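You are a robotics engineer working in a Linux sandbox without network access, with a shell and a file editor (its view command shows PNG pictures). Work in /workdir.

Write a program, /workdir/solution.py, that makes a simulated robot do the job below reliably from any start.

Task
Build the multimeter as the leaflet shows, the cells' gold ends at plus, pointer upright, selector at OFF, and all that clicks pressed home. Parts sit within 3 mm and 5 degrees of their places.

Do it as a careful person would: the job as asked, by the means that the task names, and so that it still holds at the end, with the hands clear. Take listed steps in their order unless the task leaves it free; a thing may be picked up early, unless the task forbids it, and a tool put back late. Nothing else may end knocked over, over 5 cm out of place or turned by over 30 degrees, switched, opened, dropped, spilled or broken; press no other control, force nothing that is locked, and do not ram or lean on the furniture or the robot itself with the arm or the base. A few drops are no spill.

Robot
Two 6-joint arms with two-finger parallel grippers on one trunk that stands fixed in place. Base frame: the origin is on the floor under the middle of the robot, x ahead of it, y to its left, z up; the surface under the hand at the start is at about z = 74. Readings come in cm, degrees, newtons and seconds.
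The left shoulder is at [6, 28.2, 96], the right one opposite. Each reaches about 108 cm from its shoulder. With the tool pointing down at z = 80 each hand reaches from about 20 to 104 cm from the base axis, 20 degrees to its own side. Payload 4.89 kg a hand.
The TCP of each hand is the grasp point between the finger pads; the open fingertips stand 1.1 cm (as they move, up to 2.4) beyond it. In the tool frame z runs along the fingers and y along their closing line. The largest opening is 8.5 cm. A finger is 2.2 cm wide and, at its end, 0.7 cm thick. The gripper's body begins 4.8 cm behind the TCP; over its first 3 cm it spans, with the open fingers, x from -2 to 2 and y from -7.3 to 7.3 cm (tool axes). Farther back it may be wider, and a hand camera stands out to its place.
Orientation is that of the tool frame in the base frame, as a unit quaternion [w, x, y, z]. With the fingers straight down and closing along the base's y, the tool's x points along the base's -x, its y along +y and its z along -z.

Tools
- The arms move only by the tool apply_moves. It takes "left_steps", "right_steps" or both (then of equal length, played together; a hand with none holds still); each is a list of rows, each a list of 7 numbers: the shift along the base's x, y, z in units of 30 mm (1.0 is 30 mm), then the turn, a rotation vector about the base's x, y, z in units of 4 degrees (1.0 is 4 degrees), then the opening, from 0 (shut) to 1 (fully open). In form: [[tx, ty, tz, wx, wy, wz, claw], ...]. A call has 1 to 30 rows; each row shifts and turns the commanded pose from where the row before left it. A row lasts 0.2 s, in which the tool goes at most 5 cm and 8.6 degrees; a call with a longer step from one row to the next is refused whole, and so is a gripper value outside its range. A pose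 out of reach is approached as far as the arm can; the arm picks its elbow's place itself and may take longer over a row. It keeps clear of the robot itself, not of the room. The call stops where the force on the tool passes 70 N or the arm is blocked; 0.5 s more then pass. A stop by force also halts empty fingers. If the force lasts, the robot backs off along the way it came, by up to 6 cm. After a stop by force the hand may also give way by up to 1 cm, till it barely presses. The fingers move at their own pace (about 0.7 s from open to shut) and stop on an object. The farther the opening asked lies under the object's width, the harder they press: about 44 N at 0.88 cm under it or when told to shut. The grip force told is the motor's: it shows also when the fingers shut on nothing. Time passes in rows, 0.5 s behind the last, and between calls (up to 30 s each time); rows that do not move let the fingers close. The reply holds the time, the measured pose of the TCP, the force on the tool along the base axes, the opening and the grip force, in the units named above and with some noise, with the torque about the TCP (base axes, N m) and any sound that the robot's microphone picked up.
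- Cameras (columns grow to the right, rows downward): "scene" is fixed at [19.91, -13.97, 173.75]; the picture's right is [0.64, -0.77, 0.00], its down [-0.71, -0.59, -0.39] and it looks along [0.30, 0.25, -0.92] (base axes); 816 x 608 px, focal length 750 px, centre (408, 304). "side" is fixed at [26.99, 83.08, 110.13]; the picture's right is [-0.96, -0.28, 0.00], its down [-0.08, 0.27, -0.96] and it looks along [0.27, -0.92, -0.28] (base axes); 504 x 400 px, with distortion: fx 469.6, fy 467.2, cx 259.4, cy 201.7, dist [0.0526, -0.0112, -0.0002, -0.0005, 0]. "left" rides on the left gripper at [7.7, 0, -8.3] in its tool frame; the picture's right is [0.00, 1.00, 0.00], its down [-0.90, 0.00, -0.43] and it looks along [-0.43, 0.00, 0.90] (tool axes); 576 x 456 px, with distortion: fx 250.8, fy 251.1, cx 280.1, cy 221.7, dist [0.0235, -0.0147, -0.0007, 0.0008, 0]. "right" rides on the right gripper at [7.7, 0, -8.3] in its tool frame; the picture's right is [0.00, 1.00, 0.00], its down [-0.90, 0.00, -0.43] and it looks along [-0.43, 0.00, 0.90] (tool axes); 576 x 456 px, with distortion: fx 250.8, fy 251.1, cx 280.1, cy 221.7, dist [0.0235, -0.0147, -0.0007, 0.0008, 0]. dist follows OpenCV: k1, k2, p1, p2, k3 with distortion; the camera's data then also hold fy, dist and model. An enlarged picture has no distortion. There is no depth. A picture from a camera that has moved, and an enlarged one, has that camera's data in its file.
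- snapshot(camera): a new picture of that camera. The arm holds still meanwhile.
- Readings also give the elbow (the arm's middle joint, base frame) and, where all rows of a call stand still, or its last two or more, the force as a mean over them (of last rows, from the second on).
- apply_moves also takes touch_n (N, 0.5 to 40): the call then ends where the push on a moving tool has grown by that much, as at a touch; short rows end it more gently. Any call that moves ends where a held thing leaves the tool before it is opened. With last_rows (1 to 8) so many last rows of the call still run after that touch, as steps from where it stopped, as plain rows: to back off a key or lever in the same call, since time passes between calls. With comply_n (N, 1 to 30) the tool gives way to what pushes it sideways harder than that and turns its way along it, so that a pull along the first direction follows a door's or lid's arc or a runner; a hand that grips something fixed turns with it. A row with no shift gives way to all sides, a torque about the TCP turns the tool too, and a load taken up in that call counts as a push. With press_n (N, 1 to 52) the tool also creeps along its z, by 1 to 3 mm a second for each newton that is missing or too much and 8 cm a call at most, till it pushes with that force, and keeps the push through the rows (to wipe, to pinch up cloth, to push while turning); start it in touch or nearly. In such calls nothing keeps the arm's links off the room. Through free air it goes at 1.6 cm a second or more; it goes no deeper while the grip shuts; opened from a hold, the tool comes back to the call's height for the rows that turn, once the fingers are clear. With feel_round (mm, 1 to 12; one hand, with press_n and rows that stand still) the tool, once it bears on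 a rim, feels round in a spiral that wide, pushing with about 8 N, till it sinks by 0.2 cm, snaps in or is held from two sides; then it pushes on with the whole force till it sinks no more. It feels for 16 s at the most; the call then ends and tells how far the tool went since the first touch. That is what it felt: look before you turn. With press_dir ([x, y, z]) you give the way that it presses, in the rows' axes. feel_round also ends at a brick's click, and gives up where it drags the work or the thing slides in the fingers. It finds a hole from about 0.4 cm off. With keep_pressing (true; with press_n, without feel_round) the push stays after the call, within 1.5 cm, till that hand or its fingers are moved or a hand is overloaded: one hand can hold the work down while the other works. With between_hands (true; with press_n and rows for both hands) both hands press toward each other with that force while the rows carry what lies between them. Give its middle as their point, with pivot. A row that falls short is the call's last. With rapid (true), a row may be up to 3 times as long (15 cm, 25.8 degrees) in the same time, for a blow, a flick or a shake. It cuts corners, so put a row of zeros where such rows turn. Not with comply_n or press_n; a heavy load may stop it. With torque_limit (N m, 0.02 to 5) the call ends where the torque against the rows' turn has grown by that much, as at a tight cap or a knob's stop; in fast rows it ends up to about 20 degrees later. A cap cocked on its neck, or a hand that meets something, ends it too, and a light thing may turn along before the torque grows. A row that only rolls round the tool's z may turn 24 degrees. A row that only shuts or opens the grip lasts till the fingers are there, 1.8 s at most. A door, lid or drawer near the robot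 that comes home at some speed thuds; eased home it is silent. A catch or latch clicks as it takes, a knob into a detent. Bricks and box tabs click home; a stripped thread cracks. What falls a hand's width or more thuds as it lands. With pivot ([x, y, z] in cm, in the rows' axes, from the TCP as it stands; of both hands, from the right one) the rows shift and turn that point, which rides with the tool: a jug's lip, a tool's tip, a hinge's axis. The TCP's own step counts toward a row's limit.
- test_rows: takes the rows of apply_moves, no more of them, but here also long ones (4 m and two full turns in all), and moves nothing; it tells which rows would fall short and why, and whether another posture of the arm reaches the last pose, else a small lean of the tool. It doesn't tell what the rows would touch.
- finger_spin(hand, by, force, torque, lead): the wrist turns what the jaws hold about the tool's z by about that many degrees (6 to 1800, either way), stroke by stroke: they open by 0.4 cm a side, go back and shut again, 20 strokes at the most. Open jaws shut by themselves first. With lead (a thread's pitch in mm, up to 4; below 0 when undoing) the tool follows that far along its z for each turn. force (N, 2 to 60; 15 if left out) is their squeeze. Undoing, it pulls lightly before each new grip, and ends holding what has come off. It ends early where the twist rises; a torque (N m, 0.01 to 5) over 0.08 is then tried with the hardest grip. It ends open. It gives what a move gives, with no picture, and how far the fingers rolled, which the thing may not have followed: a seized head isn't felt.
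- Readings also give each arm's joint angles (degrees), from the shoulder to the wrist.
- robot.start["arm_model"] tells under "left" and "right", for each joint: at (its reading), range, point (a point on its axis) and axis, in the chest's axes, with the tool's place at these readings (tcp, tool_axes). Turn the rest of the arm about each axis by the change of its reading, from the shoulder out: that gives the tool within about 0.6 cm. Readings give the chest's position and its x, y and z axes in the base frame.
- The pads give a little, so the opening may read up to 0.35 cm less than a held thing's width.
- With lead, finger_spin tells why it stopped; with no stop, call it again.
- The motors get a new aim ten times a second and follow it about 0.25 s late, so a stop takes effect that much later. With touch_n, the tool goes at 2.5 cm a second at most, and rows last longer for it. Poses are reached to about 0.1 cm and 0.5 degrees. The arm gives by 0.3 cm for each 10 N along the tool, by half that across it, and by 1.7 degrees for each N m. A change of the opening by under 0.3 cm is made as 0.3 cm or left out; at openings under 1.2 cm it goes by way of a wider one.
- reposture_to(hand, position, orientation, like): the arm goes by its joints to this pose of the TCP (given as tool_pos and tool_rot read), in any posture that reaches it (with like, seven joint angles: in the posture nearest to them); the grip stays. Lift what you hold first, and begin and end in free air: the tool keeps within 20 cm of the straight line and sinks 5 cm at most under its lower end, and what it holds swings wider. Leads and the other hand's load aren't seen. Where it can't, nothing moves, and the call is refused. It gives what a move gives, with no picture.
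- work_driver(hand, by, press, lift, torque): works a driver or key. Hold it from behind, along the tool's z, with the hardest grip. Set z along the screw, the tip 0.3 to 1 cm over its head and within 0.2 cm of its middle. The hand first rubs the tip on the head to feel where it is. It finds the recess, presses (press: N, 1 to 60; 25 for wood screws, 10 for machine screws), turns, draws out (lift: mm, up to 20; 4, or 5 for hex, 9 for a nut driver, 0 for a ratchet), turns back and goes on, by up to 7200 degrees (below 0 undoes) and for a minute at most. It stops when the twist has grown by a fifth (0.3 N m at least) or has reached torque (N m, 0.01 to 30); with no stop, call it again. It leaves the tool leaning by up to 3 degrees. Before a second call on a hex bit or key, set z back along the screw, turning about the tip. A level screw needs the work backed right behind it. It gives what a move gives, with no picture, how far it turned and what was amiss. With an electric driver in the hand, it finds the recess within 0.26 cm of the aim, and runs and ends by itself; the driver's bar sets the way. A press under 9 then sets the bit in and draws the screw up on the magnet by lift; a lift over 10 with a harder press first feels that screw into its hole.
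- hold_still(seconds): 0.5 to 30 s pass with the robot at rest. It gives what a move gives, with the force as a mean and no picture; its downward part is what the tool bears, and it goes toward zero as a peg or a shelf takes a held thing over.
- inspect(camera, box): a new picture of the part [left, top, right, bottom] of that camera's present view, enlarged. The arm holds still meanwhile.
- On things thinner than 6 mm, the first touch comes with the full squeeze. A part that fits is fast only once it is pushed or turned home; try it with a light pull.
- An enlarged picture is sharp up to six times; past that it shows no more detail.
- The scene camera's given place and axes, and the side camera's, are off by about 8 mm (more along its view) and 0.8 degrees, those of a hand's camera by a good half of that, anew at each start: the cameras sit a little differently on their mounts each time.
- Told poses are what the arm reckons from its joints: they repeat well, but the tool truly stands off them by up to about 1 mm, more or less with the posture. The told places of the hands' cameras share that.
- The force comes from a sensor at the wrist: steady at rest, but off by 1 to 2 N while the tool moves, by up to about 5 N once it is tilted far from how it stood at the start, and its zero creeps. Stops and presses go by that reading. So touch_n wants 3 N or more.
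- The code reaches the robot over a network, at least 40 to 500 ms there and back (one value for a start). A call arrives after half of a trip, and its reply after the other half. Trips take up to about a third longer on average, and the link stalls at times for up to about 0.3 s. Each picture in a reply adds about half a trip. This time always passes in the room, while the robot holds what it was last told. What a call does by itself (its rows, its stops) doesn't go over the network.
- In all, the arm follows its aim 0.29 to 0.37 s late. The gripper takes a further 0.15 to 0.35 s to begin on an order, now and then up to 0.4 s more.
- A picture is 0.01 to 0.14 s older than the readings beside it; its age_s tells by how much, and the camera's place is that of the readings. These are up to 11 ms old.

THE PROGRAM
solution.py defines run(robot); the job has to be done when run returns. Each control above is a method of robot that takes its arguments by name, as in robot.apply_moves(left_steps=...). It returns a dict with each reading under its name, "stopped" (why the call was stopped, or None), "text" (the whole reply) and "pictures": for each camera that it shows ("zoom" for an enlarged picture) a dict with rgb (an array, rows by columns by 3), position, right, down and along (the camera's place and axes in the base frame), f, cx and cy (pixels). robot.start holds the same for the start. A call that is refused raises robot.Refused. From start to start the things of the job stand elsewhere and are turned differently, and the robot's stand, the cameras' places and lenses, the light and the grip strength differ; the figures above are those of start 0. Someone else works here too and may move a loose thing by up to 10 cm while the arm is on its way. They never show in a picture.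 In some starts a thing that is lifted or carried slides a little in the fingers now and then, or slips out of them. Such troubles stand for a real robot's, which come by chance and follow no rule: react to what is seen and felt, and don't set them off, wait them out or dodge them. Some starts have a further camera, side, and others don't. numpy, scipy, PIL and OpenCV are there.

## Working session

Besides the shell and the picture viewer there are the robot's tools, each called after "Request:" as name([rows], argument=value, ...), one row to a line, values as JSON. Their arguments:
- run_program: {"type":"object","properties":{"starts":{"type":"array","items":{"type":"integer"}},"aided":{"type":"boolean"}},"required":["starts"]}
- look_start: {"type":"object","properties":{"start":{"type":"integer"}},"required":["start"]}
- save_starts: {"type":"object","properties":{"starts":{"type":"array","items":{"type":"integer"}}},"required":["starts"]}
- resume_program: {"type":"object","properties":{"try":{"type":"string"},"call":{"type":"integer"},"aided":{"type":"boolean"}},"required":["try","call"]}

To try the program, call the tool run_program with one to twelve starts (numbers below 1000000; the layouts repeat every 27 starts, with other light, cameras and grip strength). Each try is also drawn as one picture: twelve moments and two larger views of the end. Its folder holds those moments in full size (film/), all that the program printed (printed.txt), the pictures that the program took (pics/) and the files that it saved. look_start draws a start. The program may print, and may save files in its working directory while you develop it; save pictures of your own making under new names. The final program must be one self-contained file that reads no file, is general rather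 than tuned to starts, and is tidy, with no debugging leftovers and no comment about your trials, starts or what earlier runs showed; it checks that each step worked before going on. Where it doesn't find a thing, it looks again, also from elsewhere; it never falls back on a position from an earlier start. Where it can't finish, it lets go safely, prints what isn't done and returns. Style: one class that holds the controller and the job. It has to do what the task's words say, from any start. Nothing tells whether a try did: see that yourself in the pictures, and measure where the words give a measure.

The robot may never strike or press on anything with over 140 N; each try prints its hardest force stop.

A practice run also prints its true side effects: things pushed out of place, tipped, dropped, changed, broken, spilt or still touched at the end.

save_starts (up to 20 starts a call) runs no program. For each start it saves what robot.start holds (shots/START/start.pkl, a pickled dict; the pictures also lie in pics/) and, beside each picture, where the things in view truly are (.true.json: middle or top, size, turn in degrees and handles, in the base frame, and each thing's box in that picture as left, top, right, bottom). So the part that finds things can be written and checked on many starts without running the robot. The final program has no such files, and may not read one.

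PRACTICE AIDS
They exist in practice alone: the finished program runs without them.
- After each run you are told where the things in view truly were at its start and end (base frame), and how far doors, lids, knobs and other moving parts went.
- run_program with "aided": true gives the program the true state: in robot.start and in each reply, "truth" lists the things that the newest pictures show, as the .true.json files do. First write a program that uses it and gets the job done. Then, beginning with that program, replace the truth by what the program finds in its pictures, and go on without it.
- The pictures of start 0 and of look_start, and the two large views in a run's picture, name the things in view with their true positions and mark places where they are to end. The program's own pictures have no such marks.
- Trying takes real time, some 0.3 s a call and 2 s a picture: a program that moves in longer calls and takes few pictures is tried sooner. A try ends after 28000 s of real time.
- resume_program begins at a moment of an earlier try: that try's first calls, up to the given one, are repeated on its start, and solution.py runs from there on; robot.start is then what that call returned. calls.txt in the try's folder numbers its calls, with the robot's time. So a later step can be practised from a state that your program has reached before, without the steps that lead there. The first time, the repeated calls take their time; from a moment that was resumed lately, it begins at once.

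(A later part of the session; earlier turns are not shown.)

```bash
cd /workdir; cat > tab.py <<'E'
import json,glob,collections,pickle
T=collections.defaultdict(list)
for s in range(28):
    seen={}
    for f in sorted(glob.glob(f'shots/{s}/pics/*.true.json')):
        for t in json.load(open(f))['things']:
            seen[(t['name'],tuple(t['centre']))]=t
    for (n,c),t in seen.items(): T[n].append((s,t))
for n,l in T.items():
    print(n,l[0][1]['size'],len(l), set(k for s,t in l for k in t)-{'name','centre','size','yaw','tilt','foot_top_z','box'})
    print('   '+' | '.join(f"{s}:{t['centre'][0]},{t['centre'][1]},{t['centre'][2]} y{t['yaw']:.0f} t{t['tilt']}" for s,t in l))
E
python3 tab.py
```

```text
meter case [12.4, 17.1, 2.9] 28 set()
   0:59.1,4.0,76.3 y-90 t0 | 1:44.1,-6.0,76.3 y-90 t0 | 2:58.5,0.4,76.3 y-88 t0 | 3:44.1,4.0,76.3 y-90 t0 | 4:49.1,-1.0,76.3 y-90 t0 | 5:54.1,0.6,76.3 y-89 t0 | 6:49.1,-1.0,76.3 y-90 t0 | 7:53.0,5.3,76.3 y-91 t0 | 8:44.1,4.0,76.3 y-90 t0 | 9:43.6,-0.8,76.3 y-89 t0 | 10:47.1,-0.1,76.3 y-89 t0 | 11:54.1,-1.0,76.3 y-89 t0 | 12:49.1,-1.0,76.3 y-90 t0 | 13:59.1,-1.0,76.3 y-90 t0 | 14:44.1,-1.0,76.3 y-90 t0 | 15:52.5,-4.9,76.3 y-89 t0 | 16:48.1,-0.5,76.3 y-91 t0 | 17:49.3,-4.4,76.3 y-89 t0 | 18:44.1,4.0,76.3 y-90 t0 | 19:54.1,4.0,76.3 y-90 t0 | 20:48.4,-0.2,76.3 y-90 t0 | 21:49.1,4.0,76.3 y-90 t0 | 22:43.7,-1.0,76.3 y-89 t0 | 23:54.0,-0.8,76.3 y89 t0 | 24:44.1,-1.0,76.3 y-90 t0 | 25:49.1,-1.0,76.3 y-90 t0 | 26:59.1,-1.0,76.3 y-90 t0 | 27:59.1,4.0,76.3 y-90 t0
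block battery [4.8, 1.7, 2.6] 28 set()
   0:50.9,17.9,76.2 y-133 t0 | 1:36.7,9.8,76.2 y-122 t0 | 2:55.5,16.5,76.2 y112 t0 | 3:38.5,18.2,76.2 y-57 t0 | 4:45.1,12.1,76.2 y87 t0 | 5:46.3,12.9,76.2 y-86 t0 | 6:43.1,9.8,76.2 y-84 t0 | 7:45.9,15.4,76.2 y25 t0 | 8:56.2,18.2,76.2 y-167 t0 | 9:37.6,13.0,76.2 y121 t0 | 10:46.4,11.6,76.2 y13 t0 | 11:44.6,14.9,76.2 y108 t0 | 12:48.6,10.3,76.2 y-176 t0 | 13:57.7,8.3,76.2 y10 t0 | 14:39.7,9.1,76.2 y76 t0 | 15:40.3,3.7,76.2 y99 t0 | 16:46.7,15.2,76.2 y72 t0 | 17:43.4,12.8,76.2 y-12 t0 | 18:36.2,13.3,76.2 y-174 t0 | 19:45.9,19.4,76.2 y-84 t0 | 20:43.9,10.4,76.2 y86 t0 | 21:51.6,18.8,76.2 y-79 t0 | 22:37.9,14.6,76.2 y-65 t0 | 23:41.0,11.9,76.2 y-85 t0 | 24:31.1,5.6,76.2 y-163 t0 | 25:43.4,15.6,76.2 y172 t0 | 26:52.1,16.1,76.2 y-25 t0 | 27:50.9,17.9,76.2 y-133 t0
switch rotor [2.5, 2.5, 1.2] 28 set()
   0:53.3,-15.5,75.5 y114 t0 | 1:56.8,-11.5,75.5 y-82 t0 | 2:71.4,-5.3,75.5 y-173 t0 | 3:23.1,-28.2,74.6 y95 t0 | 4:56.8,-26.9,75.5 y-10 t0 | 5:66.3,-29.1,75.5 y48 t0 | 6:28.9,-17.3,75.1 y18 t27 | 7:33.9,-1.0,75.5 y-130 t0 | 8:46.3,-29.3,75.2 y-69 t41 | 9:23.9,-26.1,75.1 y78 t28 | 10:57.3,-24.8,75.5 y48 t0 | 11:38.8,-5.7,75.5 y-31 t0 | 12:29.1,-17.4,75.2 y122 t33 | 13:67.2,-26.8,75.5 y141 t0 | 14:34.9,-32.5,75.5 y74 t0 | 15:38.2,-9.9,75.5 y-51 t0 | 16:33.2,-4.4,75.5 y-75 t0 | 17:29.6,-13.5,75.2 y14 t37 | 18:35.4,-28.1,75.5 y-2 t0 | 19:34.0,-19.5,75.1 y103 t30 | 20:37.7,-28.7,75.5 y91 t0 | 21:44.4,-28.4,75.5 y165 t0 | 22:26.0,-0.9,75.5 y-158 t0 | 23:28.0,-9.3,75.2 y-86 t90 | 24:24.3,-27.9,75.2 y-169 t38 | 25:61.7,-6.4,75.5 y-9 t0 | 26:51.4,-11.0,75.5 y-21 t0 | 27:53.3,-15.5,75.5 y114 t0
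scale plate [10.4, 4.4, 0.2] 28 set()
   0:61.8,29.5,76.3 y-90 t0 | 1:46.8,19.5,76.3 y-90 t0 | 2:60.1,26.0,76.3 y-88 t0 | 3:46.8,29.5,76.3 y-90 t0 | 4:51.8,24.5,76.3 y-90 t0 | 5:56.2,26.1,76.3 y-89 t0 | 6:51.8,24.5,76.3 y-90 t0 | 7:56.1,30.8,76.3 y-91 t0 | 8:46.8,29.5,76.3 y-90 t0 | 9:45.8,24.8,76.3 y-89 t0 | 10:49.2,25.4,76.3 y-89 t0 | 11:56.3,24.5,76.3 y-89 t0 | 12:51.8,24.5,76.3 y-90 t0 | 13:61.8,24.5,76.3 y-90 t0 | 14:46.8,24.5,76.3 y-90 t0 | 15:54.7,20.7,76.3 y-89 t0 | 16:51.4,25.0,76.3 y-91 t0 | 17:51.7,21.1,76.3 y-89 t0 | 18:46.8,29.5,76.3 y-90 t0 | 19:56.8,29.5,76.3 y-90 t0 | 20:51.1,25.3,76.3 y-90 t0 | 21:51.8,29.5,76.3 y-90 t0 | 22:46.2,24.5,76.3 y-89 t0 | 23:50.9,25.2,76.3 y-89 t0 | 24:46.8,24.5,76.3 y-90 t0 | 25:51.8,24.5,76.3 y-90 t0 | 26:61.8,24.5,76.3 y-90 t0 | 27:61.8,29.5,76.3 y-90 t0
round cell [5.0, 1.4, 1.4] 56 set()
   0:45.1,29.0,76.5 y-90 t0 | 0:41.0,22.5,75.6 y-67 t0 | 1:27.3,24.2,75.6 y173 t92 | 1:30.1,10.0,76.5 y-90 t0 | 2:40.0,18.9,75.6 y-70 t0 | 2:42.7,11.0,75.8 y-95 t6 | 3:20.2,20.2,74.7 y152 t158 | 3:27.9,13.2,75.6 y-51 t0 | 4:30.3,17.7,75.6 y157 t23 | 4:31.4,15.4,75.8 y-2 t6 | 5:38.6,31.7,75.6 y16 t0 | 5:34.9,15.3,75.6 y-94 t0 | 6:34.0,28.1,75.6 y-156 t0 | 6:28.2,14.0,75.3 y3 t13 | 7:35.2,39.3,75.4 y101 t17 | 7:39.1,19.5,76.5 y82 t21 | 8:25.2,22.4,75.6 y-71 t0 | 8:28.7,14.2,75.6 y-36 t0 | 9:22.4,27.2,75.3 y-16 t14 | 9:26.0,10.5,75.6 y-41 t0 | 10:28.5,18.6,75.6 y-52 t0 | 10:28.2,12.6,75.6 y-42 t0 | 11:35.2,28.2,75.6 y-35 t0 | 11:35.6,10.9,75.6 y120 t0 | 12:30.8,18.7,75.6 y-47 t0 | 12:35.1,15.0,76.5 y-90 t0 | 13:41.4,23.9,75.6 y54 t0 | 13:40.9,10.0,75.6 y-43 t0 | 14:29.2,18.6,76.0 y155 t0 | 14:27.8,7.1,75.6 y150 t0 | 15:34.5,21.2,75.6 y-54 t0 | 15:34.6,2.7,75.6 y-179 t0 | 16:33.5,27.5,76.0 y1 t0 | 16:31.9,15.6,75.6 y-84 t0 | 17:25.9,15.3,74.7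 y-98 t102 | 17:32.1,7.1,75.6 y122 t0 | 18:27.8,34.2,75.6 y-137 t114 | 18:25.9,25.9,75.6 y-54 t0 | 19:37.4,28.8,75.9 y176 t7 | 19:35.5,20.2,75.6 y-66 t0 | 20:29.3,21.7,75.6 y-140 t0 | 20:29.3,16.3,75.6 y179 t0 | 21:30.2,33.2,75.6 y179 t0 | 21:31.1,19.6,75.6 y-62 t66 | 22:24.8,29.1,75.6 y-154 t0 | 22:25.0,22.1,75.6 y-63 t113 | 23:32.5,28.8,75.8 y101 t6 | 23:32.9,8.7,75.6 y-75 t0 | 24:25.8,27.7,75.6 y103 t0 | 24:21.9,20.1,74.7 y-85 t174 | 25:27.9,24.0,75.2 y-138 t11 | 25:31.9,14.6,75.6 y101 t0 | 26:43.2,26.6,76.0 y17 t9 | 26:39.9,10.1,75.6 y127 t112 | 27:45.1,29.0,76.5 y-90 t0 | 27:41.0,22.5,75.6 y-67 t0
battery cover [11.7, 5.2, 4.3] 28 set()
   0:68.6,20.0,77.0 y-95 t0 | 1:53.6,10.0,77.0 y-95 t0 | 2:66.6,14.4,77.0 y-8 t0 | 3:53.6,20.0,77.0 y-95 t0 | 4:58.6,15.0,77.0 y-95 t0 | 5:65.8,18.4,77.0 y95 t0 | 6:58.6,15.0,77.0 y-95 t0 | 7:63.9,19.9,77.0 y-80 t0 | 8:54.6,29.6,77.0 y-101 t0 | 9:52.8,15.4,77.0 y-94 t0 | 10:56.2,16.1,77.0 y-94 t0 | 11:63.3,15.2,77.0 y-94 t0 | 12:58.6,15.0,77.0 y-95 t0 | 13:69.4,24.4,77.0 y-94 t0 | 14:53.6,15.0,77.0 y-95 t0 | 15:61.7,11.3,77.0 y-94 t0 | 16:58.0,15.3,77.0 y-96 t0 | 17:58.6,11.7,77.0 y-94 t0 | 18:53.6,20.0,77.0 y-95 t0 | 19:63.6,20.0,77.0 y-95 t0 | 20:57.9,15.7,77.0 y-95 t0 | 21:58.6,20.0,77.0 y-95 t0 | 22:54.2,28.0,77.0 y-100 t0 | 23:57.9,15.8,77.0 y-94 t0 | 24:53.6,15.0,77.0 y-95 t0 | 25:58.6,15.0,77.0 y-95 t0 | 26:68.6,15.0,77.0 y-95 t0 | 27:68.6,20.0,77.0 y-95 t0
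range board [10.4, 4.2, 3.3] 28 set()
   0:54.4,29.5,77.8 y-90 t0 | 1:39.4,19.5,77.8 y-90 t0 | 2:52.7,25.7,77.8 y-88 t0 | 3:39.4,29.5,77.8 y-90 t0 | 4:44.4,24.5,77.8 y-90 t0 | 5:48.8,26.0,77.8 y-89 t0 | 6:44.4,24.5,77.8 y-90 t0 | 7:48.7,30.9,77.8 y-91 t0 | 8:39.4,29.5,77.8 y-90 t0 | 9:38.4,24.6,77.8 y-89 t0 | 10:41.8,25.3,77.8 y-89 t0 | 11:48.9,24.4,77.8 y-89 t0 | 12:44.4,24.5,77.8 y-90 t0 | 13:54.4,24.5,77.8 y-90 t0 | 14:39.4,24.5,77.8 y-90 t0 | 15:47.3,20.5,77.8 y-89 t0 | 16:44.0,25.1,77.8 y-91 t0 | 17:44.3,21.0,77.8 y-89 t0 | 18:39.4,29.5,77.8 y-90 t0 | 19:49.4,29.5,77.8 y-90 t0 | 20:43.7,25.3,77.8 y-90 t0 | 21:44.4,29.5,77.8 y-90 t0 | 22:38.8,24.4,77.8 y-89 t0 | 23:43.5,25.0,77.8 y-89 t0 | 24:39.4,24.5,77.8 y-90 t0 | 25:44.4,24.5,77.8 y-90 t0 | 26:54.4,24.5,77.8 y-90 t0 | 27:54.4,29.5,77.8 y-90 t0
meter fuse [3.2, 0.6, 0.6] 28 set()
   0:42.4,-22.9,75.6 y98 t0 | 1:27.5,-24.4,75.6 y129 t0 | 2:45.3,-8.0,75.2 y53 t0 | 3:25.8,0.1,75.2 y-12 t0 | 4:31.0,2.6,75.2 y96 t0 | 5:33.9,-19.0,74.3 y-72 t150 | 6:29.9,-24.5,75.2 y10 t0 | 7:42.1,-22.3,75.2 y83 t0 | 8:48.8,-24.2,75.2 y-3 t0 | 9:23.1,-7.8,74.8 y-159 t18 | 10:39.4,-21.2,75.2 y137 t0 | 11:39.4,3.2,75.2 y117 t60 | 12:34.9,2.4,75.2 y135 t0 | 13:50.4,-9.7,75.2 y-38 t0 | 14:44.0,-33.5,75.2 y173 t0 | 15:51.8,-33.1,75.2 y-160 t0 | 16:30.6,6.9,75.2 y166 t0 | 17:37.0,-32.2,75.2 y118 t150 | 18:22.0,16.3,74.3 y-114 t180 | 19:31.1,19.1,74.3 y38 t0 | 20:26.9,-31.8,74.3 y106 t30 | 21:39.1,-20.7,75.2 y-114 t0 | 22:55.0,-31.6,75.2 y158 t0 | 23:30.2,-3.1,75.2 y131 t0 | 24:25.7,-6.1,75.2 y-78 t0 | 25:38.4,-19.8,75.2 y-55 t0 | 26:51.2,-31.6,75.2 y120 t0 | 27:42.4,-22.9,75.6 y98 t0
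buzzer [1.4, 1.4, 1.4] 28 set()
   0:64.1,-29.9,74.7 y0 t90 | 1:26.5,-7.4,75.6 y116 t0 | 2:61.0,-9.0,75.6 y1 t0 | 3:32.0,-4.7,75.6 y-31 t0 | 4:45.2,-25.4,75.6 y69 t0 | 5:34.1,-11.3,74.7 y89 t90 | 6:61.4,0.6,75.6 y32 t0 | 7:32.8,24.9,74.7 y-90 t90 | 8:40.8,-20.4,75.6 y145 t0 | 9:28.4,-8.0,75.6 y-167 t0 | 10:47.9,-26.6,75.6 y14 t0 | 11:45.6,-31.7,75.6 y50 t0 | 12:63.4,-8.7,74.7 y98 t0 | 13:64.1,-35.3,74.7 y-1 t90 | 14:33.0,-1.1,75.6 y148 t0 | 15:32.4,-21.6,74.7 y-86 t90 | 16:33.6,-10.1,75.6 y90 t0 | 17:41.9,-27.5,75.6 y-137 t0 | 18:23.1,21.0,74.7 y167 t0 | 19:38.5,-2.2,75.6 y-134 t0 | 20:59.2,-13.5,75.6 y-135 t0 | 21:50.2,-30.5,74.7 y-174 t90 | 22:37.2,-23.6,75.6 y-164 t0 | 23:36.8,-10.4,75.6 y179 t0 | 24:46.4,-25.3,75.6 y-91 t0 | 25:34.2,2.5,75.6 y-165 t0 | 26:47.9,-28.2,75.6 y-105 t0 | 27:64.1,-29.9,74.7 y0 t90
zero trimmer [1.4, 1.4, 3.0] 28 set()
   0:39.8,-18.1,75.6 y-169 t90 | 1:23.8,-24.8,75.0 y144 t79 | 2:44.9,0.3,75.6 y-175 t90 | 3:53.6,-26.4,75.6 y-40 t90 | 4:27.9,-29.4,74.7 y136 t90 | 5:52.2,-33.7,74.7 y-117 t90 | 6:42.7,-13.5,75.6 y-134 t90 | 7:34.2,4.2,75.6 y-110 t90 | 8:30.0,-30.9,75.6 y-72 t10 | 9:21.5,-19.5,74.7 y104 t90 | 10:34.5,0.6,75.6 y-30 t90 | 11:61.4,-27.2,75.6 y-100 t90 | 12:43.0,-29.6,75.6 y102 t90 | 13:40.6,-30.8,75.6 y-162 t90 | 14:55.5,-24.2,75.6 y-4 t90 | 15:65.7,-10.3,75.6 y26 t90 | 16:50.7,-30.9,75.6 y-21 t90 | 17:42.3,-14.3,75.6 y16 t90 | 18:43.7,-28.8,75.6 y-75 t90 | 19:39.3,6.6,75.6 y-20 t90 | 20:52.7,-12.3,75.6 y24 t90 | 21:44.2,-20.2,75.6 y-81 t90 | 22:56.1,-7.5,75.6 y0 t90 | 23:37.6,-7.5,75.6 y-179 t90 | 24:38.2,-27.2,75.6 y26 t90 | 25:37.5,-26.1,75.6 y171 t90 | 26:54.1,-21.5,75.6 y119 t90 | 27:39.8,-18.1,75.6 y-169 t90
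range panel [11.7, 5.2, 3.2] 28 set()
   0:41.6,5.2,76.5 y167 t0 | 1:43.1,-21.0,76.5 y-93 t0 | 2:55.2,-15.3,76.5 y180 t0 | 3:43.1,-11.0,76.5 y-93 t0 | 4:48.1,-16.0,76.5 y-93 t0 | 5:53.4,-14.4,76.5 y-92 t0 | 6:48.1,-16.0,76.5 y-93 t0 | 7:51.7,-9.6,76.5 y-95 t0 | 8:43.1,-11.0,76.5 y-93 t0 | 9:42.9,-15.8,76.5 y-92 t0 | 10:41.6,-11.6,76.5 y-11 t0 | 11:53.4,-16.0,76.5 y-92 t0 | 12:48.1,-16.0,76.5 y-93 t0 | 13:58.1,-16.0,76.5 y-93 t0 | 14:40.4,-19.1,76.5 y90 t0 | 15:51.8,-19.9,76.5 y-92 t0 | 16:46.8,-15.5,76.5 y-95 t0 | 17:48.5,-19.4,76.5 y-93 t0 | 18:43.1,-11.0,76.5 y-93 t0 | 19:53.1,-11.0,76.5 y-93 t0 | 20:47.4,-15.2,76.5 y-94 t0 | 21:56.5,-14.9,76.5 y-10 t0 | 22:42.8,-16.0,76.5 y-93 t0 | 23:48.1,-15.4,76.5 y-92 t0 | 24:43.1,-16.0,76.5 y-93 t0 | 25:48.1,-16.0,76.5 y-93 t0 | 26:42.4,-1.3,76.5 y3 t0 | 27:41.6,5.2,76.5 y167 t0
range selector [3.4, 3.4, 2.1] 28 set()
   0:48.5,-9.3,75.9 y-89 t0 | 1:35.2,-36.7,75.9 y-70 t0 | 2:52.1,-25.5,75.9 y127 t0 | 3:41.1,-23.0,75.9 y-93 t0 | 4:51.8,-26.8,75.9 y-156 t0 | 5:53.6,-26.4,75.9 y97 t0 | 6:43.8,-29.9,75.9 y-57 t0 | 7:46.3,-19.6,75.9 y-37 t0 | 8:34.6,-16.4,75.9 y-79 t0 | 9:36.2,-32.8,75.9 y-36 t0 | 10:46.6,-32.0,75.9 y78 t0 | 11:53.6,-25.8,75.9 y129 t0 | 12:39.6,-22.8,75.9 y9 t0 | 13:73.0,-30.0,75.8 y-81 t31 | 14:43.9,-28.4,75.9 y0 t0 | 15:45.7,-28.9,75.9 y-96 t0 | 16:56.3,-27.3,75.9 y-127 t0 | 17:48.0,-35.0,75.9 y87 t0 | 18:50.0,-21.4,75.9 y-174 t0 | 19:63.3,-25.5,75.9 y76 t0 | 20:59.5,-24.1,75.9 y-167 t0 | 21:61.2,-22.6,75.9 y107 t0 | 22:36.9,-29.5,75.9 y127 t0 | 23:60.6,-25.8,75.9 y160 t0 | 24:42.7,-31.0,75.9 y-162 t0 | 25:61.9,-26.3,75.9 y143 t0 | 26:73.0,-27.4,75.8 y-32 t32 | 27:48.5,-9.3,75.9 y-89 t0
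zero wheel [1.7, 1.7, 1.4] 28 set()
   0:54.3,-5.2,75.6 y36 t0 | 1:28.4,-14.7,75.6 y-115 t0 | 2:39.0,-27.2,74.7 y45 t0 | 3:49.7,-25.6,75.6 y-71 t0 | 4:31.0,-5.3,75.6 y129 t0 | 5:47.1,-18.8,75.6 y-132 t0 | 6:54.7,-25.1,75.6 y-86 t0 | 7:64.7,1.1,75.6 y-107 t0 | 8:23.3,-6.4,74.7 y154 t0 | 9:49.1,-34.4,74.8 y-5 t87 | 10:32.2,-5.9,75.6 y-59 t0 | 11:35.7,-10.8,75.6 y-76 t0 | 12:57.9,-32.1,75.6 y46 t0 | 13:46.8,-33.5,75.6 y-147 t0 | 14:23.3,-22.9,74.7 y176 t0 | 15:61.9,-31.2,75.6 y105 t0 | 16:39.1,-25.6,75.6 y42 t0 | 17:57.8,-32.7,75.6 y-130 t0 | 18:37.1,-19.9,75.6 y-94 t0 | 19:31.8,-6.9,74.7 y-160 t180 | 20:42.2,-19.3,75.6 y-175 t0 | 21:61.0,-2.5,75.6 y-37 t0 | 22:47.8,-32.2,75.6 y-145 t0 | 23:40.7,-26.9,75.6 y-158 t0 | 24:29.6,-2.6,75.6 y-3 t0 | 25:36.8,-7.5,75.6 y85 t0 | 26:40.1,-8.7,75.6 y-178 t0 | 27:54.3,-5.2,75.6 y36 t0
red jack [1.4, 1.4, 1.9] 28 set()
   0:48.7,-13.1,75.6 y-5 t90 | 1:31.4,-32.2,75.6 y31 t90 | 2:57.1,-30.7,75.6 y42 t90 | 3:36.3,-17.6,75.6 y136 t90 | 4:34.6,-30.8,75.6 y-159 t90 | 5:37.3,1.1,75.6 y16 t90 | 6:33.9,1.5,75.6 y-110 t90 | 7:51.0,-26.5,75.6 y134 t90 | 8:34.4,-21.5,75.6 y11 t90 | 9:26.1,-31.0,75.6 y94 t90 | 10:53.5,-34.5,74.7 y-2 t90 | 11:42.9,-26.7,75.6 y80 t90 | 12:39.8,-35.0,74.7 y-60 t90 | 13:44.0,-10.9,75.6 y33 t90 | 14:29.5,-11.3,75.6 y13 t90 | 15:56.4,-36.8,75.6 y148 t90 | 16:28.3,-28.7,75.6 y150 t90 | 17:46.0,-39.6,74.7 y124 t90 | 18:22.2,-13.6,74.7 y-111 t90 | 19:37.9,9.9,75.6 y87 t90 | 20:33.9,-32.9,75.6 y-14 t90 | 21:39.4,-8.1,75.6 y47 t90 | 22:25.4,-22.9,75.6 y21 t90 | 23:31.7,0.7,75.6 y-177 t90 | 24:26.4,5.7,75.6 y-147 t90 | 25:47.9,-26.7,75.6 y-44 t90 | 26:48.5,-23.2,75.6 y-105 t90 | 27:48.7,-13.1,75.6 y-5 t90
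black jack [1.4, 1.4, 1.9] 28 set()
   0:47.6,-32.9,74.7 y-178 t90 | 1:31.7,-24.4,75.6 y82 t90 | 2:70.4,-26.8,75.6 y-132 t90 | 3:35.4,-23.9,75.6 y68 t90 | 4:61.3,-31.3,75.6 y179 t90 | 5:43.4,-6.7,75.6 y24 t90 | 6:30.3,-30.2,75.6 y3 t90 | 7:61.5,-20.5,75.6 y138 t90 | 8:31.6,-21.1,75.6 y30 t90 | 9:21.3,-10.7,74.7 y125 t90 | 10:29.2,-2.2,75.6 y-177 t90 | 11:31.4,-14.6,74.7 y-125 t90 | 12:37.1,-16.9,75.6 y25 t90 | 13:36.2,-22.0,74.7 y-100 t90 | 14:26.3,-14.9,75.6 y112 t90 | 15:65.2,-31.6,75.6 y-93 t90 | 16:41.5,-31.8,75.6 y94 t90 | 17:63.0,-29.5,75.6 y-103 t90 | 18:27.3,-4.4,75.6 y-72 t90 | 19:36.7,2.6,75.6 y8 t90 | 20:54.4,-16.6,75.6 y-87 t90 | 21:47.5,-19.5,75.6 y166 t90 | 22:43.8,-31.1,75.6 y-11 t90 | 23:51.5,-24.5,75.6 y18 t90 | 24:32.3,-8.6,75.6 y-153 t90 | 25:39.1,-31.0,75.6 y33 t90 | 26:47.1,-17.8,75.6 y-129 t90 | 27:47.6,-32.9,74.7 y-178 t90
```

```bash
cd /workdir; cat > solution.py <<'E'
import numpy as np, cv2, time
from scipy.spatial.transform import Rotation as Rot
def q2R(q): return Rot.from_quat([q[1],q[2],q[3],q[0]]).as_matrix()
class C:
    def __init__(s,robot): s.r=robot; s.last=robot.start
    def pose(s,h): return np.array(s.last[h+'_tool_pos']),q2R(s.last[h+'_tool_rot'])
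    def go(s,h,p,R,w=1.0,**k):
        p0,R0=s.pose(h); d=np.array(p)-p0; rv=np.degrees(Rot.from_matrix(R@R0.T).as_rotvec())
        n=int(max(1,np.ceil(np.linalg.norm(d)/4),np.ceil(np.linalg.norm(rv)/8)))
        rows=[list(d/3/n)+list(rv/4/n)+[w]]*n
        t=time.time()
        s.last=s.r.apply_moves(**{h+'_steps':rows},**k); print('move',time.time()-t,s.last['stopped'],list(s.last['pictures']), s.last['t'])
    def zoom(s,c,b,name):
        t=time.time()
        z=s.r.inspect(camera=c,box=b); p=z['pictures']['zoom']
        print(name,time.time()-t,z['t'],{k:(v if k!='rgb' else v.shape) for k,v in p.items()})
        cv2.imwrite(name+'.png',p['rgb'][...,::-1])
def run(robot):
    c=C(robot)
    print([t['name'] for t in robot.start.get('truth',[])] if isinstance(robot.start.get('truth'),list) else robot.start.get('truth'))
    D=q2R([0,0,1,0])
    R=Rot.from_euler('y',-25,degrees=True).as_matrix()@D
    c.go('right',[55,-30,108],D)
    c.go('left',[60,0,104],R)
    print(c.last['text'])
    z=robot.snapshot(camera='left'); print(z['text'], z.keys())
    c.zoom('left',[100,20,476,300],'z0')
    k=0
    for y in (20,110,200):
        for x in (100,220,340):
            k+=1;c.zoom('left',[x,y,x+130,y+100],'z%d'%k)
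E
```

```text
(no output)
```

Request:
run_program(starts=[4], aided=true)

```text
start 4: the program crashed; ended at 5 s after 4 calls; force stops 0; side effects: none; picture: runs/003_start4/film.png
truly, at the start (base frame, cm): meter case middle [49.1, -1.0, 76.3], turned -90.0 degrees; block battery middle [45.1, 12.1, 76.2], turned 87.0 degrees; switch rotor middle [56.8, -26.9, 75.5], turned -10.0 degrees; scale plate middle [51.8, 24.5, 76.3], turned -90.0 degrees; round cell middle [30.3, 17.7, 75.6], turned 157.0 degrees; round cell middle [31.4, 15.4, 75.8], turned -2.0 degrees; battery cover middle [58.6, 15.0, 77.0], turned -95.0 degrees; range board middle [44.4, 24.5, 77.8], turned -90.0 degrees; meter fuse middle [31.0, 2.6, 75.2], turned 96.0 degrees; buzzer middle [45.2, -25.4, 75.6], turned 69.0 degrees; zero trimmer middle [27.9, -29.4, 74.7], turned 136.0 degrees; range panel middle [48.1, -16.0, 76.5], turned -93.0 degrees; range selector middle [51.8, -26.8, 75.9], turned -156.0 degrees; zero wheel middle [31.0, -5.3, 75.6], turned 129.0 degrees; red jack middle [34.6, -30.8, 75.6], turned -159.0 degrees; black jack middle [61.3, -31.3, 75.6], turned 179.0 degrees
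truly, at the end (base frame, cm): meter case middle [49.1, -1.0, 76.3], turned -90.0 degrees; block battery middle [45.1, 12.1, 76.2], turned 87.0 degrees; switch rotor middle [56.8, -26.9, 75.5], turned -10.0 degrees; scale plate middle [51.8, 24.5, 76.3], turned -90.0 degrees; round cell middle [30.3, 17.7, 75.6], turned 157.0 degrees; round cell middle [31.4, 15.4, 75.8], turned -2.0 degrees; battery cover middle [58.6, 15.0, 77.0], turned -95.0 degrees; range board middle [44.4, 24.5, 77.8], turned -90.0 degrees; meter fuse middle [31.0, 2.6, 75.2], turned 96.0 degrees; buzzer middle [45.2, -25.4, 75.6], turned 69.0 degrees; zero trimmer middle [27.9, -29.4, 74.7], turned 136.0 degrees; range panel middle [48.1, -16.0, 76.5], turned -93.0 degrees; range selector middle [51.8, -26.8, 75.9], turned -156.0 degrees; zero wheel middle [31.0, -5.3, 75.6], turned 129.0 degrees; red jack middle [34.6, -30.8, 75.6], turned -159.0 degrees; black jack middle [61.3, -31.3, 75.6], turned 179.0 degrees
['meter case', 'block battery', 'switch rotor', 'scale plate', 'round cell', 'round cell', 'battery cover', 'range board', 'meter fuse', 'buzzer', 'zero trimmer', 'range panel', 'range selector', 'zero wheel', 'red jack', 'black jack']
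move 1.0819311141967773 None [] 1.4
move 1.8360090255737305 None [] 3.8
t: 3.8
left_tool_pos: [60.0, 0.09, 103.97]
left_tool_rot: [0.217, 0.0, 0.976, 0.001]
left_contact_force: [0.5, -0.4, 0.1]
left_wrist_torque: [0.05, 0.08, 0.05]
left_width: 8.53
left_finger_force: 0.0
left_joint angles: [31.1, 18.2, 0.0, 92.9, 132.8, 102.7, 28.7]
left_elbow: [17.0, 34.49, 136.39]
right_tool_pos: [54.99, -30.02, 108.0]
right_tool_rot: [-0.001, 0.0, 1.0, -0.001]
right_contact_force: [-0.2, -0.3, 1.0]
right_wrist_torque: [0.05, -0.04, 0.01]
right_width: 8.53
right_finger_force: 0.1
right_joint angles: [-1.6, 0.0, 0.0, 99.3, 99.2, 90.1, -1.6]
right_elbow: [5.99, -41.31, 138.52]
left joints allow a turn about the tool's z of: [200.0, -140.0]
chest position: [-0.01, 0.03, 96.01]
chest axes: [[1.0, 0.0, -0.0001], [0.0, 1.0, -0.0001], [0.0001, 0.0001, 1.0]]
taken dict_keys(['stopped', 'text', 'taken', 'truth', 'pictures'])
Traceback (most recent call last):
  File "solution.py", line 27, in run
    c.zoom('left',[100,20,476,300],'z0')
    ~~~~~~^^^^^^^^^^^^^^^^^^^^^^^^^^^^^^
  File "solution.py", line 16, in zoom
    print(name,time.time()-t,z['t'],{k:(v if k!='rgb' else v.shape) for k,v in p.items()})
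                             ~^^^^^
KeyError: 't'
```

```bash
cd /workdir; sed -i "s/,z\['t'\],/,/" solution.py; ls -R runs | head -40; cat runs/003_start4/calls.txt
```

```text
runs:
003_start4

runs/003_start4:
calls.txt
film
film.png
pics
printed.txt
solution.py

runs/003_start4/film:
00_0s.png
01_0s.png
02_0s.png
03_0s.png
04_0s.png
05_0s.png
06_5s.png
07_5s.png
08_5s.png
09_5s.png
10_5s.png
11_5s.png

runs/003_start4/pics:
000_left.json
000_left.png
000_right.json
000_right.png
000_scene.json
000_scene.png
000_side.json
000_side.png
003_left.json
003_left.png
004_zoom.json
004_zoom.png
1 1.4 s apply_moves
2 3.8 s apply_moves
3 4.0 s snapshot
4 4.4 s inspect
```

Request:
run_program(starts=[4], aided=true)

```text
start 4: the program ran to its end; ended at 8 s after 13 calls; force stops 0; side effects: none; picture: runs/004_start4/film.png
truly, at the start (base frame, cm): meter case middle [49.1, -1.0, 76.3], turned -90.0 degrees; block battery middle [45.1, 12.1, 76.2], turned 87.0 degrees; switch rotor middle [56.8, -26.9, 75.5], turned -10.0 degrees; scale plate middle [51.8, 24.5, 76.3], turned -90.0 degrees; round cell middle [30.3, 17.7, 75.6], turned 157.0 degrees; round cell middle [31.4, 15.4, 75.8], turned -2.0 degrees; battery cover middle [58.6, 15.0, 77.0], turned -95.0 degrees; range board middle [44.4, 24.5, 77.8], turned -90.0 degrees; meter fuse middle [31.0, 2.6, 75.2], turned 96.0 degrees; buzzer middle [45.2, -25.4, 75.6], turned 69.0 degrees; zero trimmer middle [27.9, -29.4, 74.7], turned 136.0 degrees; range panel middle [48.1, -16.0, 76.5], turned -93.0 degrees; range selector middle [51.8, -26.8, 75.9], turned -156.0 degrees; zero wheel middle [31.0, -5.3, 75.6], turned 129.0 degrees; red jack middle [34.6, -30.8, 75.6], turned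 -159.0 degrees; black jack middle [61.3, -31.3, 75.6], turned 179.0 degrees
truly, at the end (base frame, cm): meter case middle [49.1, -1.0, 76.3], turned -90.0 degrees; block battery middle [45.1, 12.1, 76.2], turned 87.0 degrees; switch rotor middle [56.8, -26.9, 75.5], turned -10.0 degrees; scale plate middle [51.8, 24.5, 76.3], turned -90.0 degrees; round cell middle [30.3, 17.7, 75.6], turned 157.0 degrees; round cell middle [31.4, 15.4, 75.8], turned -2.0 degrees; battery cover middle [58.6, 15.0, 77.0], turned -95.0 degrees; range board middle [44.4, 24.5, 77.8], turned -90.0 degrees; meter fuse middle [31.0, 2.6, 75.2], turned 96.0 degrees; buzzer middle [45.2, -25.4, 75.6], turned 69.0 degrees; zero trimmer middle [27.9, -29.4, 74.7], turned 136.0 degrees; range panel middle [48.1, -16.0, 76.5], turned -93.0 degrees; range selector middle [51.8, -26.8, 75.9], turned -156.0 degrees; zero wheel middle [31.0, -5.3, 75.6], turned 129.0 degrees; red jack middle [34.6, -30.8, 75.6], turned -159.0 degrees; black jack middle [61.3, -31.3, 75.6], turned 179.0 degrees
04]), 'down': array([0.6366, 0.0016, 0.7712]), 'along': array([ 0.7712,  0.0008, -0.6366]), 'f': 1117.4, 'cx': 797.5, 'cy': 896.1, 'age_s': 0.031, 'rgb': (454, 576, 3)}
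z2 0.6116008758544922 {'position': array([4.9460e+01, 4.0000e-02, 1.0843e+02]), 'right': array([-1.7e-03,  1.0e+00, -7.0e-04]), 'down': array([0.6366, 0.0016, 0.7712]), 'along': array([ 0.7712,  0.0008, -0.6366]), 'f': 1116.6, 'cx': 266.5, 'cy': 895.7, 'age_s': 0.043, 'rgb': (454, 576, 3)}
z3 0.7037949562072754 {'position': array([4.9460e+01, 4.0000e-02, 1.0842e+02]), 'right': array([-1.7e-03,  1.0e+00, -7.0e-04]), 'down': array([0.6366, 0.0016, 0.7712]), 'along': array([ 0.7712,  0.0008, -0.6366]), 'f': 1121.1, 'cx': -264.3, 'cy': 897.0, 'age_s': 0.044, 'rgb': (454, 576, 3)}
z4 0.6346158981323242 {'position': array([4.9460e+01, 4.0000e-02, 1.0842e+02]), 'right': array([-1.7e-03,  1.0e+00, -7.0e-04]), 'down': array([0.6366, 0.0016, 0.7712]), 'along': array([ 0.7712,  0.0008, -0.6366]), 'f': 1119.7, 'cx': 798.7, 'cy': 500.5, 'age_s': 0.023, 'rgb': (454, 576, 3)}
z5 0.5843713283538818 {'position': array([4.9460e+01, 4.0000e-02, 1.0842e+02]), 'right': array([-1.7e-03,  1.0e+00, -7.0e-04]), 'down': array([0.6367, 0.0016, 0.7712]), 'along': array([ 0.7712,  0.0008, -0.6367]), 'f': 1113.0, 'cx': 266.4, 'cy': 499.3, 'age_s': 0.034, 'rgb': (454, 576, 3)}
z6 0.6846845149993896 {'position': array([4.9460e+01, 4.0000e-02, 1.0842e+02]), 'right': array([-1.7e-03,  1.0e+00, -7.0e-04]), 'down': array([0.6366, 0.0016, 0.7712]), 'along': array([ 0.7712,  0.0008, -0.6366]), 'f': 1124.9, 'cx': -267.1, 'cy': 501.6, 'age_s': 0.033, 'rgb': (454, 576, 3)}
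z7 0.6521632671356201 {'position': array([4.9460e+01, 4.0000e-02, 1.0842e+02]), 'right': array([-1.7e-03,  1.0e+00, -7.0e-04]), 'down': array([0.6366, 0.0016, 0.7712]), 'along': array([ 0.7712,  0.0008, -0.6366]), 'f': 1119.7, 'cx': 799.1, 'cy': 101.1, 'age_s': 0.035, 'rgb': (454, 576, 3)}
z8 0.6237585544586182 {'position': array([4.9460e+01, 4.0000e-02, 1.0842e+02]), 'right': array([-1.7e-03,  1.0e+00, -7.0e-04]), 'down': array([0.6366, 0.0016, 0.7712]), 'along': array([ 0.7712,  0.0008, -0.6366]), 'f': 1113.0, 'cx': 266.4, 'cy': 101.9, 'age_s': 0.046, 'rgb': (454, 576, 3)}
z9 0.6806013584136963 {'position': array([4.9460e+01, 4.0000e-02, 1.0842e+02]), 'right': array([-1.7e-03,  1.0e+00, -7.0e-04]), 'down': array([0.6366, 0.0016, 0.7712]), 'along': array([ 0.7712,  0.0009, -0.6366]), 'f': 1126.4, 'cx': -268.3, 'cy': 100.5, 'age_s': 0.025, 'rgb': (454, 576, 3)}
```

View /workdir/v/a.png

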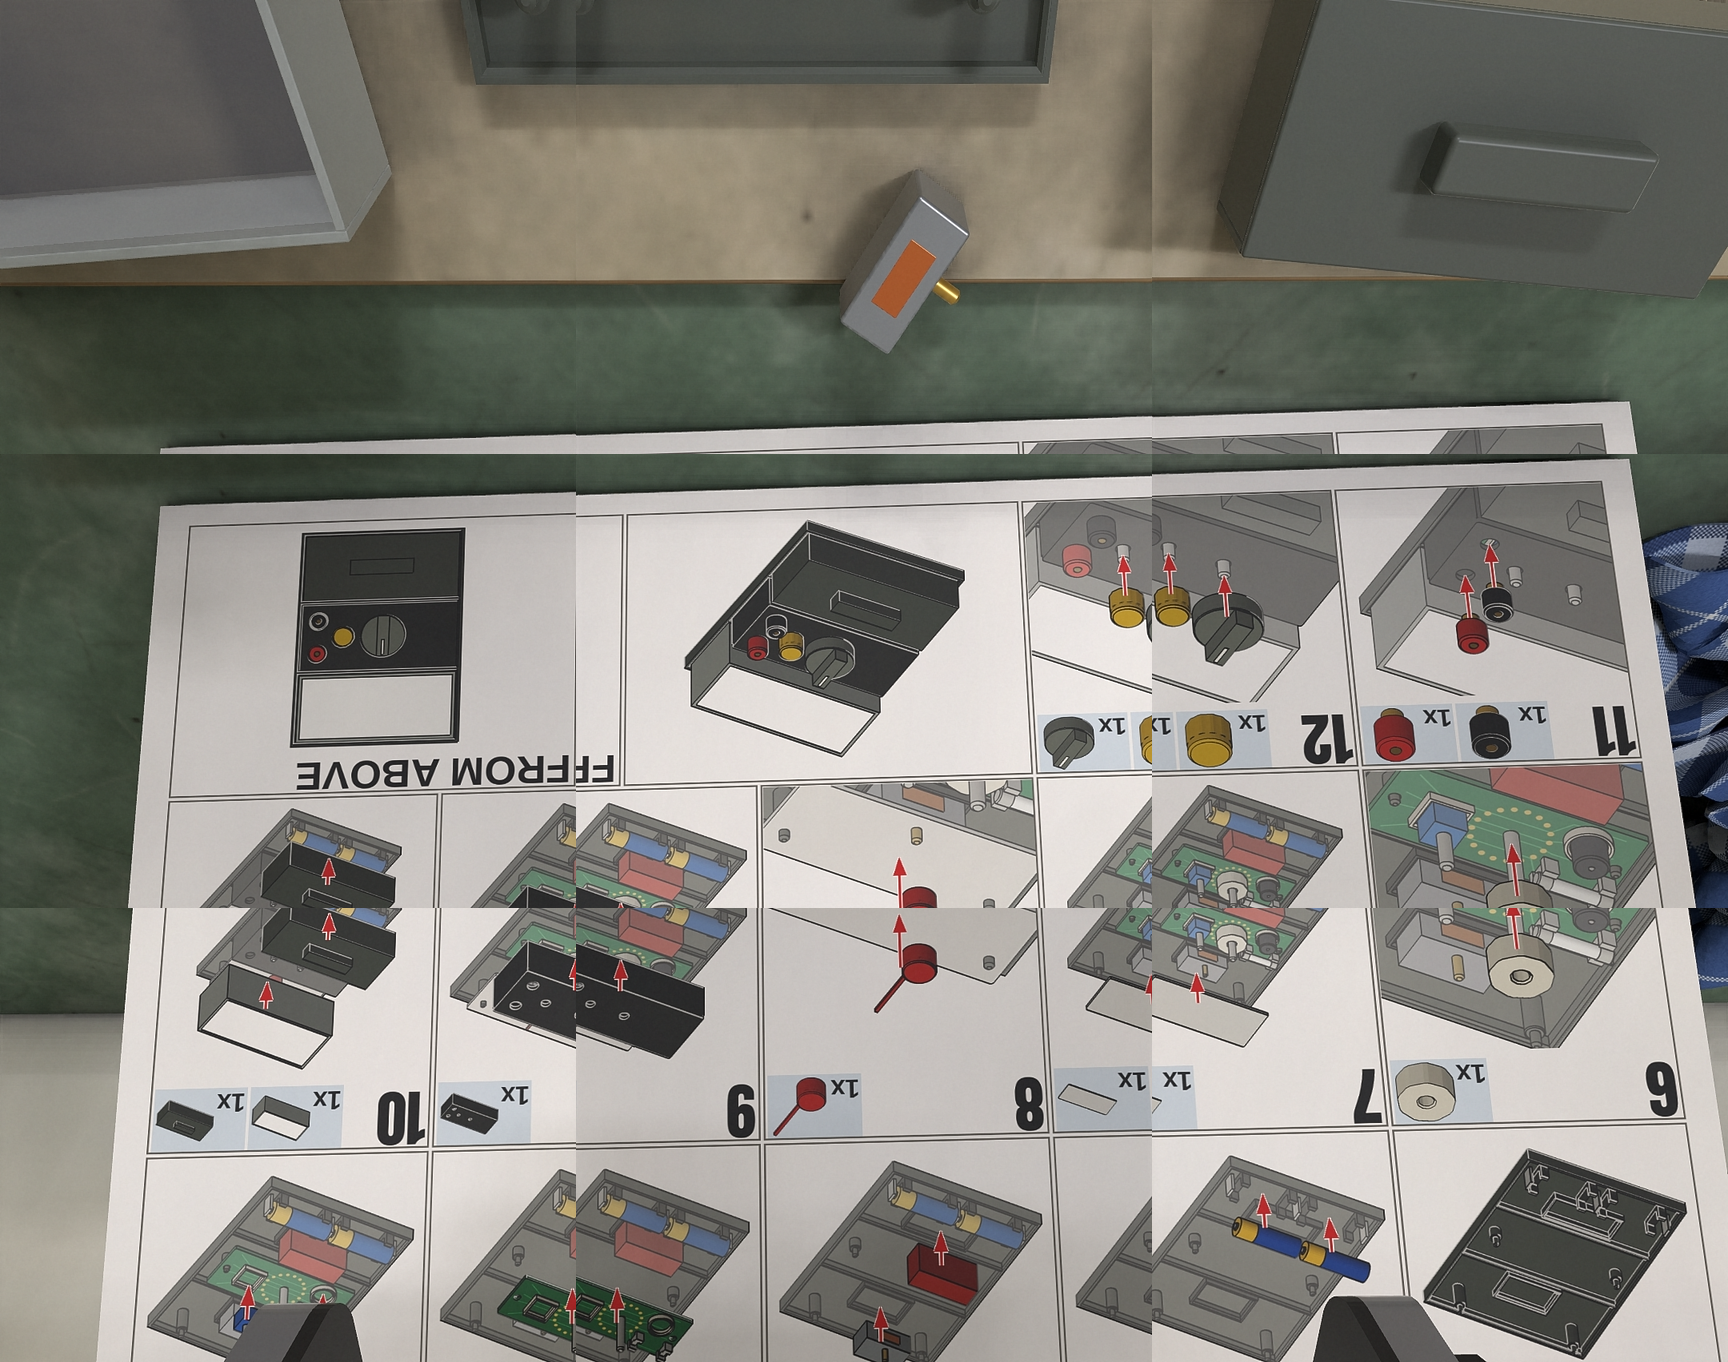

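View /workdir/runs/004_start4/film.png

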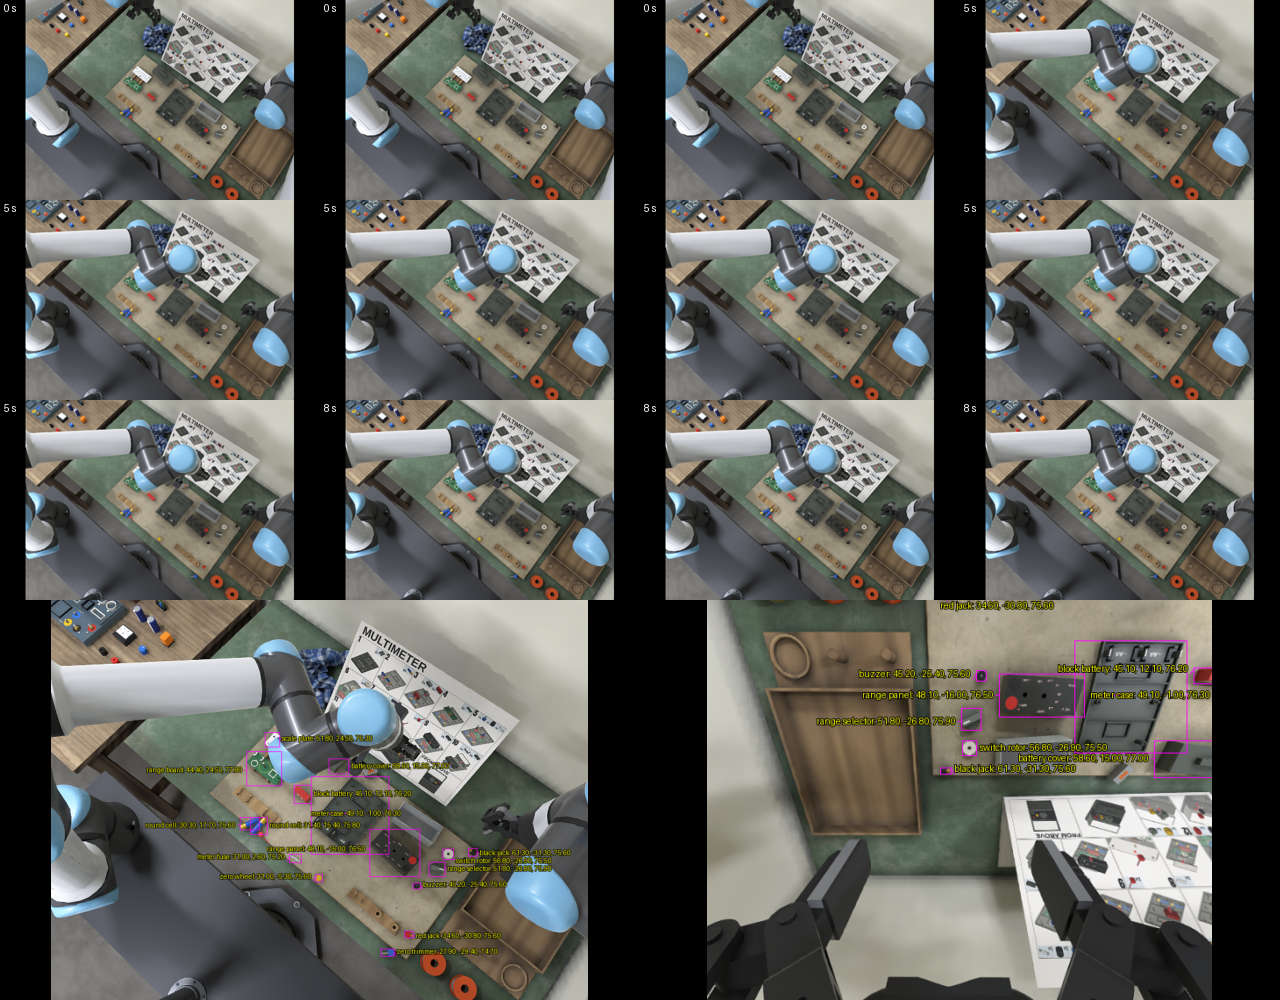

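```bash
cd /workdir; cat > ex.py <<'E'
import numpy as np, cv2, time, json, pickle
from scipy.spatial.transform import Rotation as Rot
def q2R(q): return Rot.from_quat([q[1],q[2],q[3],q[0]]).as_matrix()
D=q2R([0,0,1,0])
def Rz(a): return Rot.from_euler('z',a,degrees=True).as_matrix()
def Ry(a): return Rot.from_euler('y',a,degrees=True).as_matrix()
def Rx(a): return Rot.from_euler('x',a,degrees=True).as_matrix()
CAM=np.array([7.7,0,-8.3])
class C:
    def __init__(s,robot): s.r=robot; s.last=robot.start; s.w={'left':1.,'right':1.}
    def pose(s,h): return np.array(s.last[h+'_tool_pos']),q2R(s.last[h+'_tool_rot'])
    def go(s,h,p,R=None,w=None,step=4,**k):
        p0,R0=s.pose(h)
        if R is None: R=R0
        if w is not None: s.w[h]=w
        d=np.array(p)-p0; rv=np.degrees(Rot.from_matrix(R@R0.T).as_rotvec())
        n=int(min(30,max(1,np.ceil(np.linalg.norm(d)/step),np.ceil(np.linalg.norm(rv)/8))))
        rows=[list(d/3/n)+list(rv/4/n)+[s.w[h]]]*n
        s.last=s.r.apply_moves(**{h+'_steps':rows},**k)
        if s.last['stopped']: print('stopped',s.last['stopped'])
    def zoom(s,c,b,name,flip=False):
        z=s.r.inspect(camera=c,box=[int(round(v)) for v in b]); p=z['pictures']['zoom']
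        pickle.dump(dict(p,tool=s.pose(c) if c in s.w else None,truth=z.get('truth')),open(name+'.pkl','wb'))
        im=p['rgb'][...,::-1]
        cv2.imwrite(name+'.png',im[::-1,::-1] if flip else im)
    def at(s,h,P,half,name,flip=False):
        p,R=s.pose(h); c=p+R@CAM
        ax=R@np.array([[0,1,0],[-.903,0,-.43],[-.43,0,.903]]).T
        q=ax.T@(np.array(P)-c); u=280+251*q[0]/q[2]; v=222+251*q[1]/q[2]; r=max(48,251*half/q[2])
        u=np.clip(u,r,576-r); v=np.clip(v,r*.79,456-r*.79)
        s.zoom(h,[u-r,v-r*.79,u+r,v+r*.79],name,flip)
    def view(s,h,P,R,dist,half,name,off=10):
        d=R@np.array([-np.sin(np.radians(off)),0,np.cos(np.radians(off))])
        s.go(h,np.array(P)-d*dist-R@CAM,R)
        s.at(h,P,half,name)
E
cat ex.py > solution.py; cat >> solution.py <<'E'
def run(robot):
    c=C(robot)
    c.go('right',[55,-40,108],D)
    R=Ry(-55)@D
    c.go('left',[62,0,103],R)
    z=robot.snapshot(camera='left')
    k=0
    c.zoom('left',[100,0,476,300],'all',True)
    for y in (30,100,170):
        for x in (390,320,250,180,110):
            k+=1;c.zoom('left',[x,y,x+100,y+79],'z%02d'%k,True)
    c.go('left',[50,10,103],D)
    c.view('left',[49.1,-1,75.5],D,26,10.5,'case0',0)
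    for i,x in enumerate((44,49.1,54.3)):
        for j,y in enumerate((-4,2)): c.at('left',[x,y,75.5],3,'case_%d%d'%(i,j))
    c.view('left',[44.4,24.5,77],D,20,6,'board0',0)
    c.view('left',[51.8,24.5,76.3],D,20,6,'scale0',0)
    c.view('left',[48.1,-16,78],D,22,7,'panel0',0)
    c.view('left',[57,-15,78],D,22,7,'win0',0)
    c.view('left',[58.6,15,78],D,22,7,'cover0',0)
    c.view('left',[49.1,-1,75.5],Ry(-30)@D,26,9,'case1',15)
    c.view('left',[44.4,24.5,77],Ry(-30)@D,24,6,'board1',15)
    c.view('left',[57,-15,78],Ry(-30)@D,24,7,'win1',15)
    c.view('left',[49.1,-1,75.5],Rz(-90)@Ry(-30)@D,26,9,'case2',15)
    c.view('left',[44.4,24.5,77],Rz(-90)@Ry(-30)@D,24,6,'board2',15)
E
```

```text
(no output)
```

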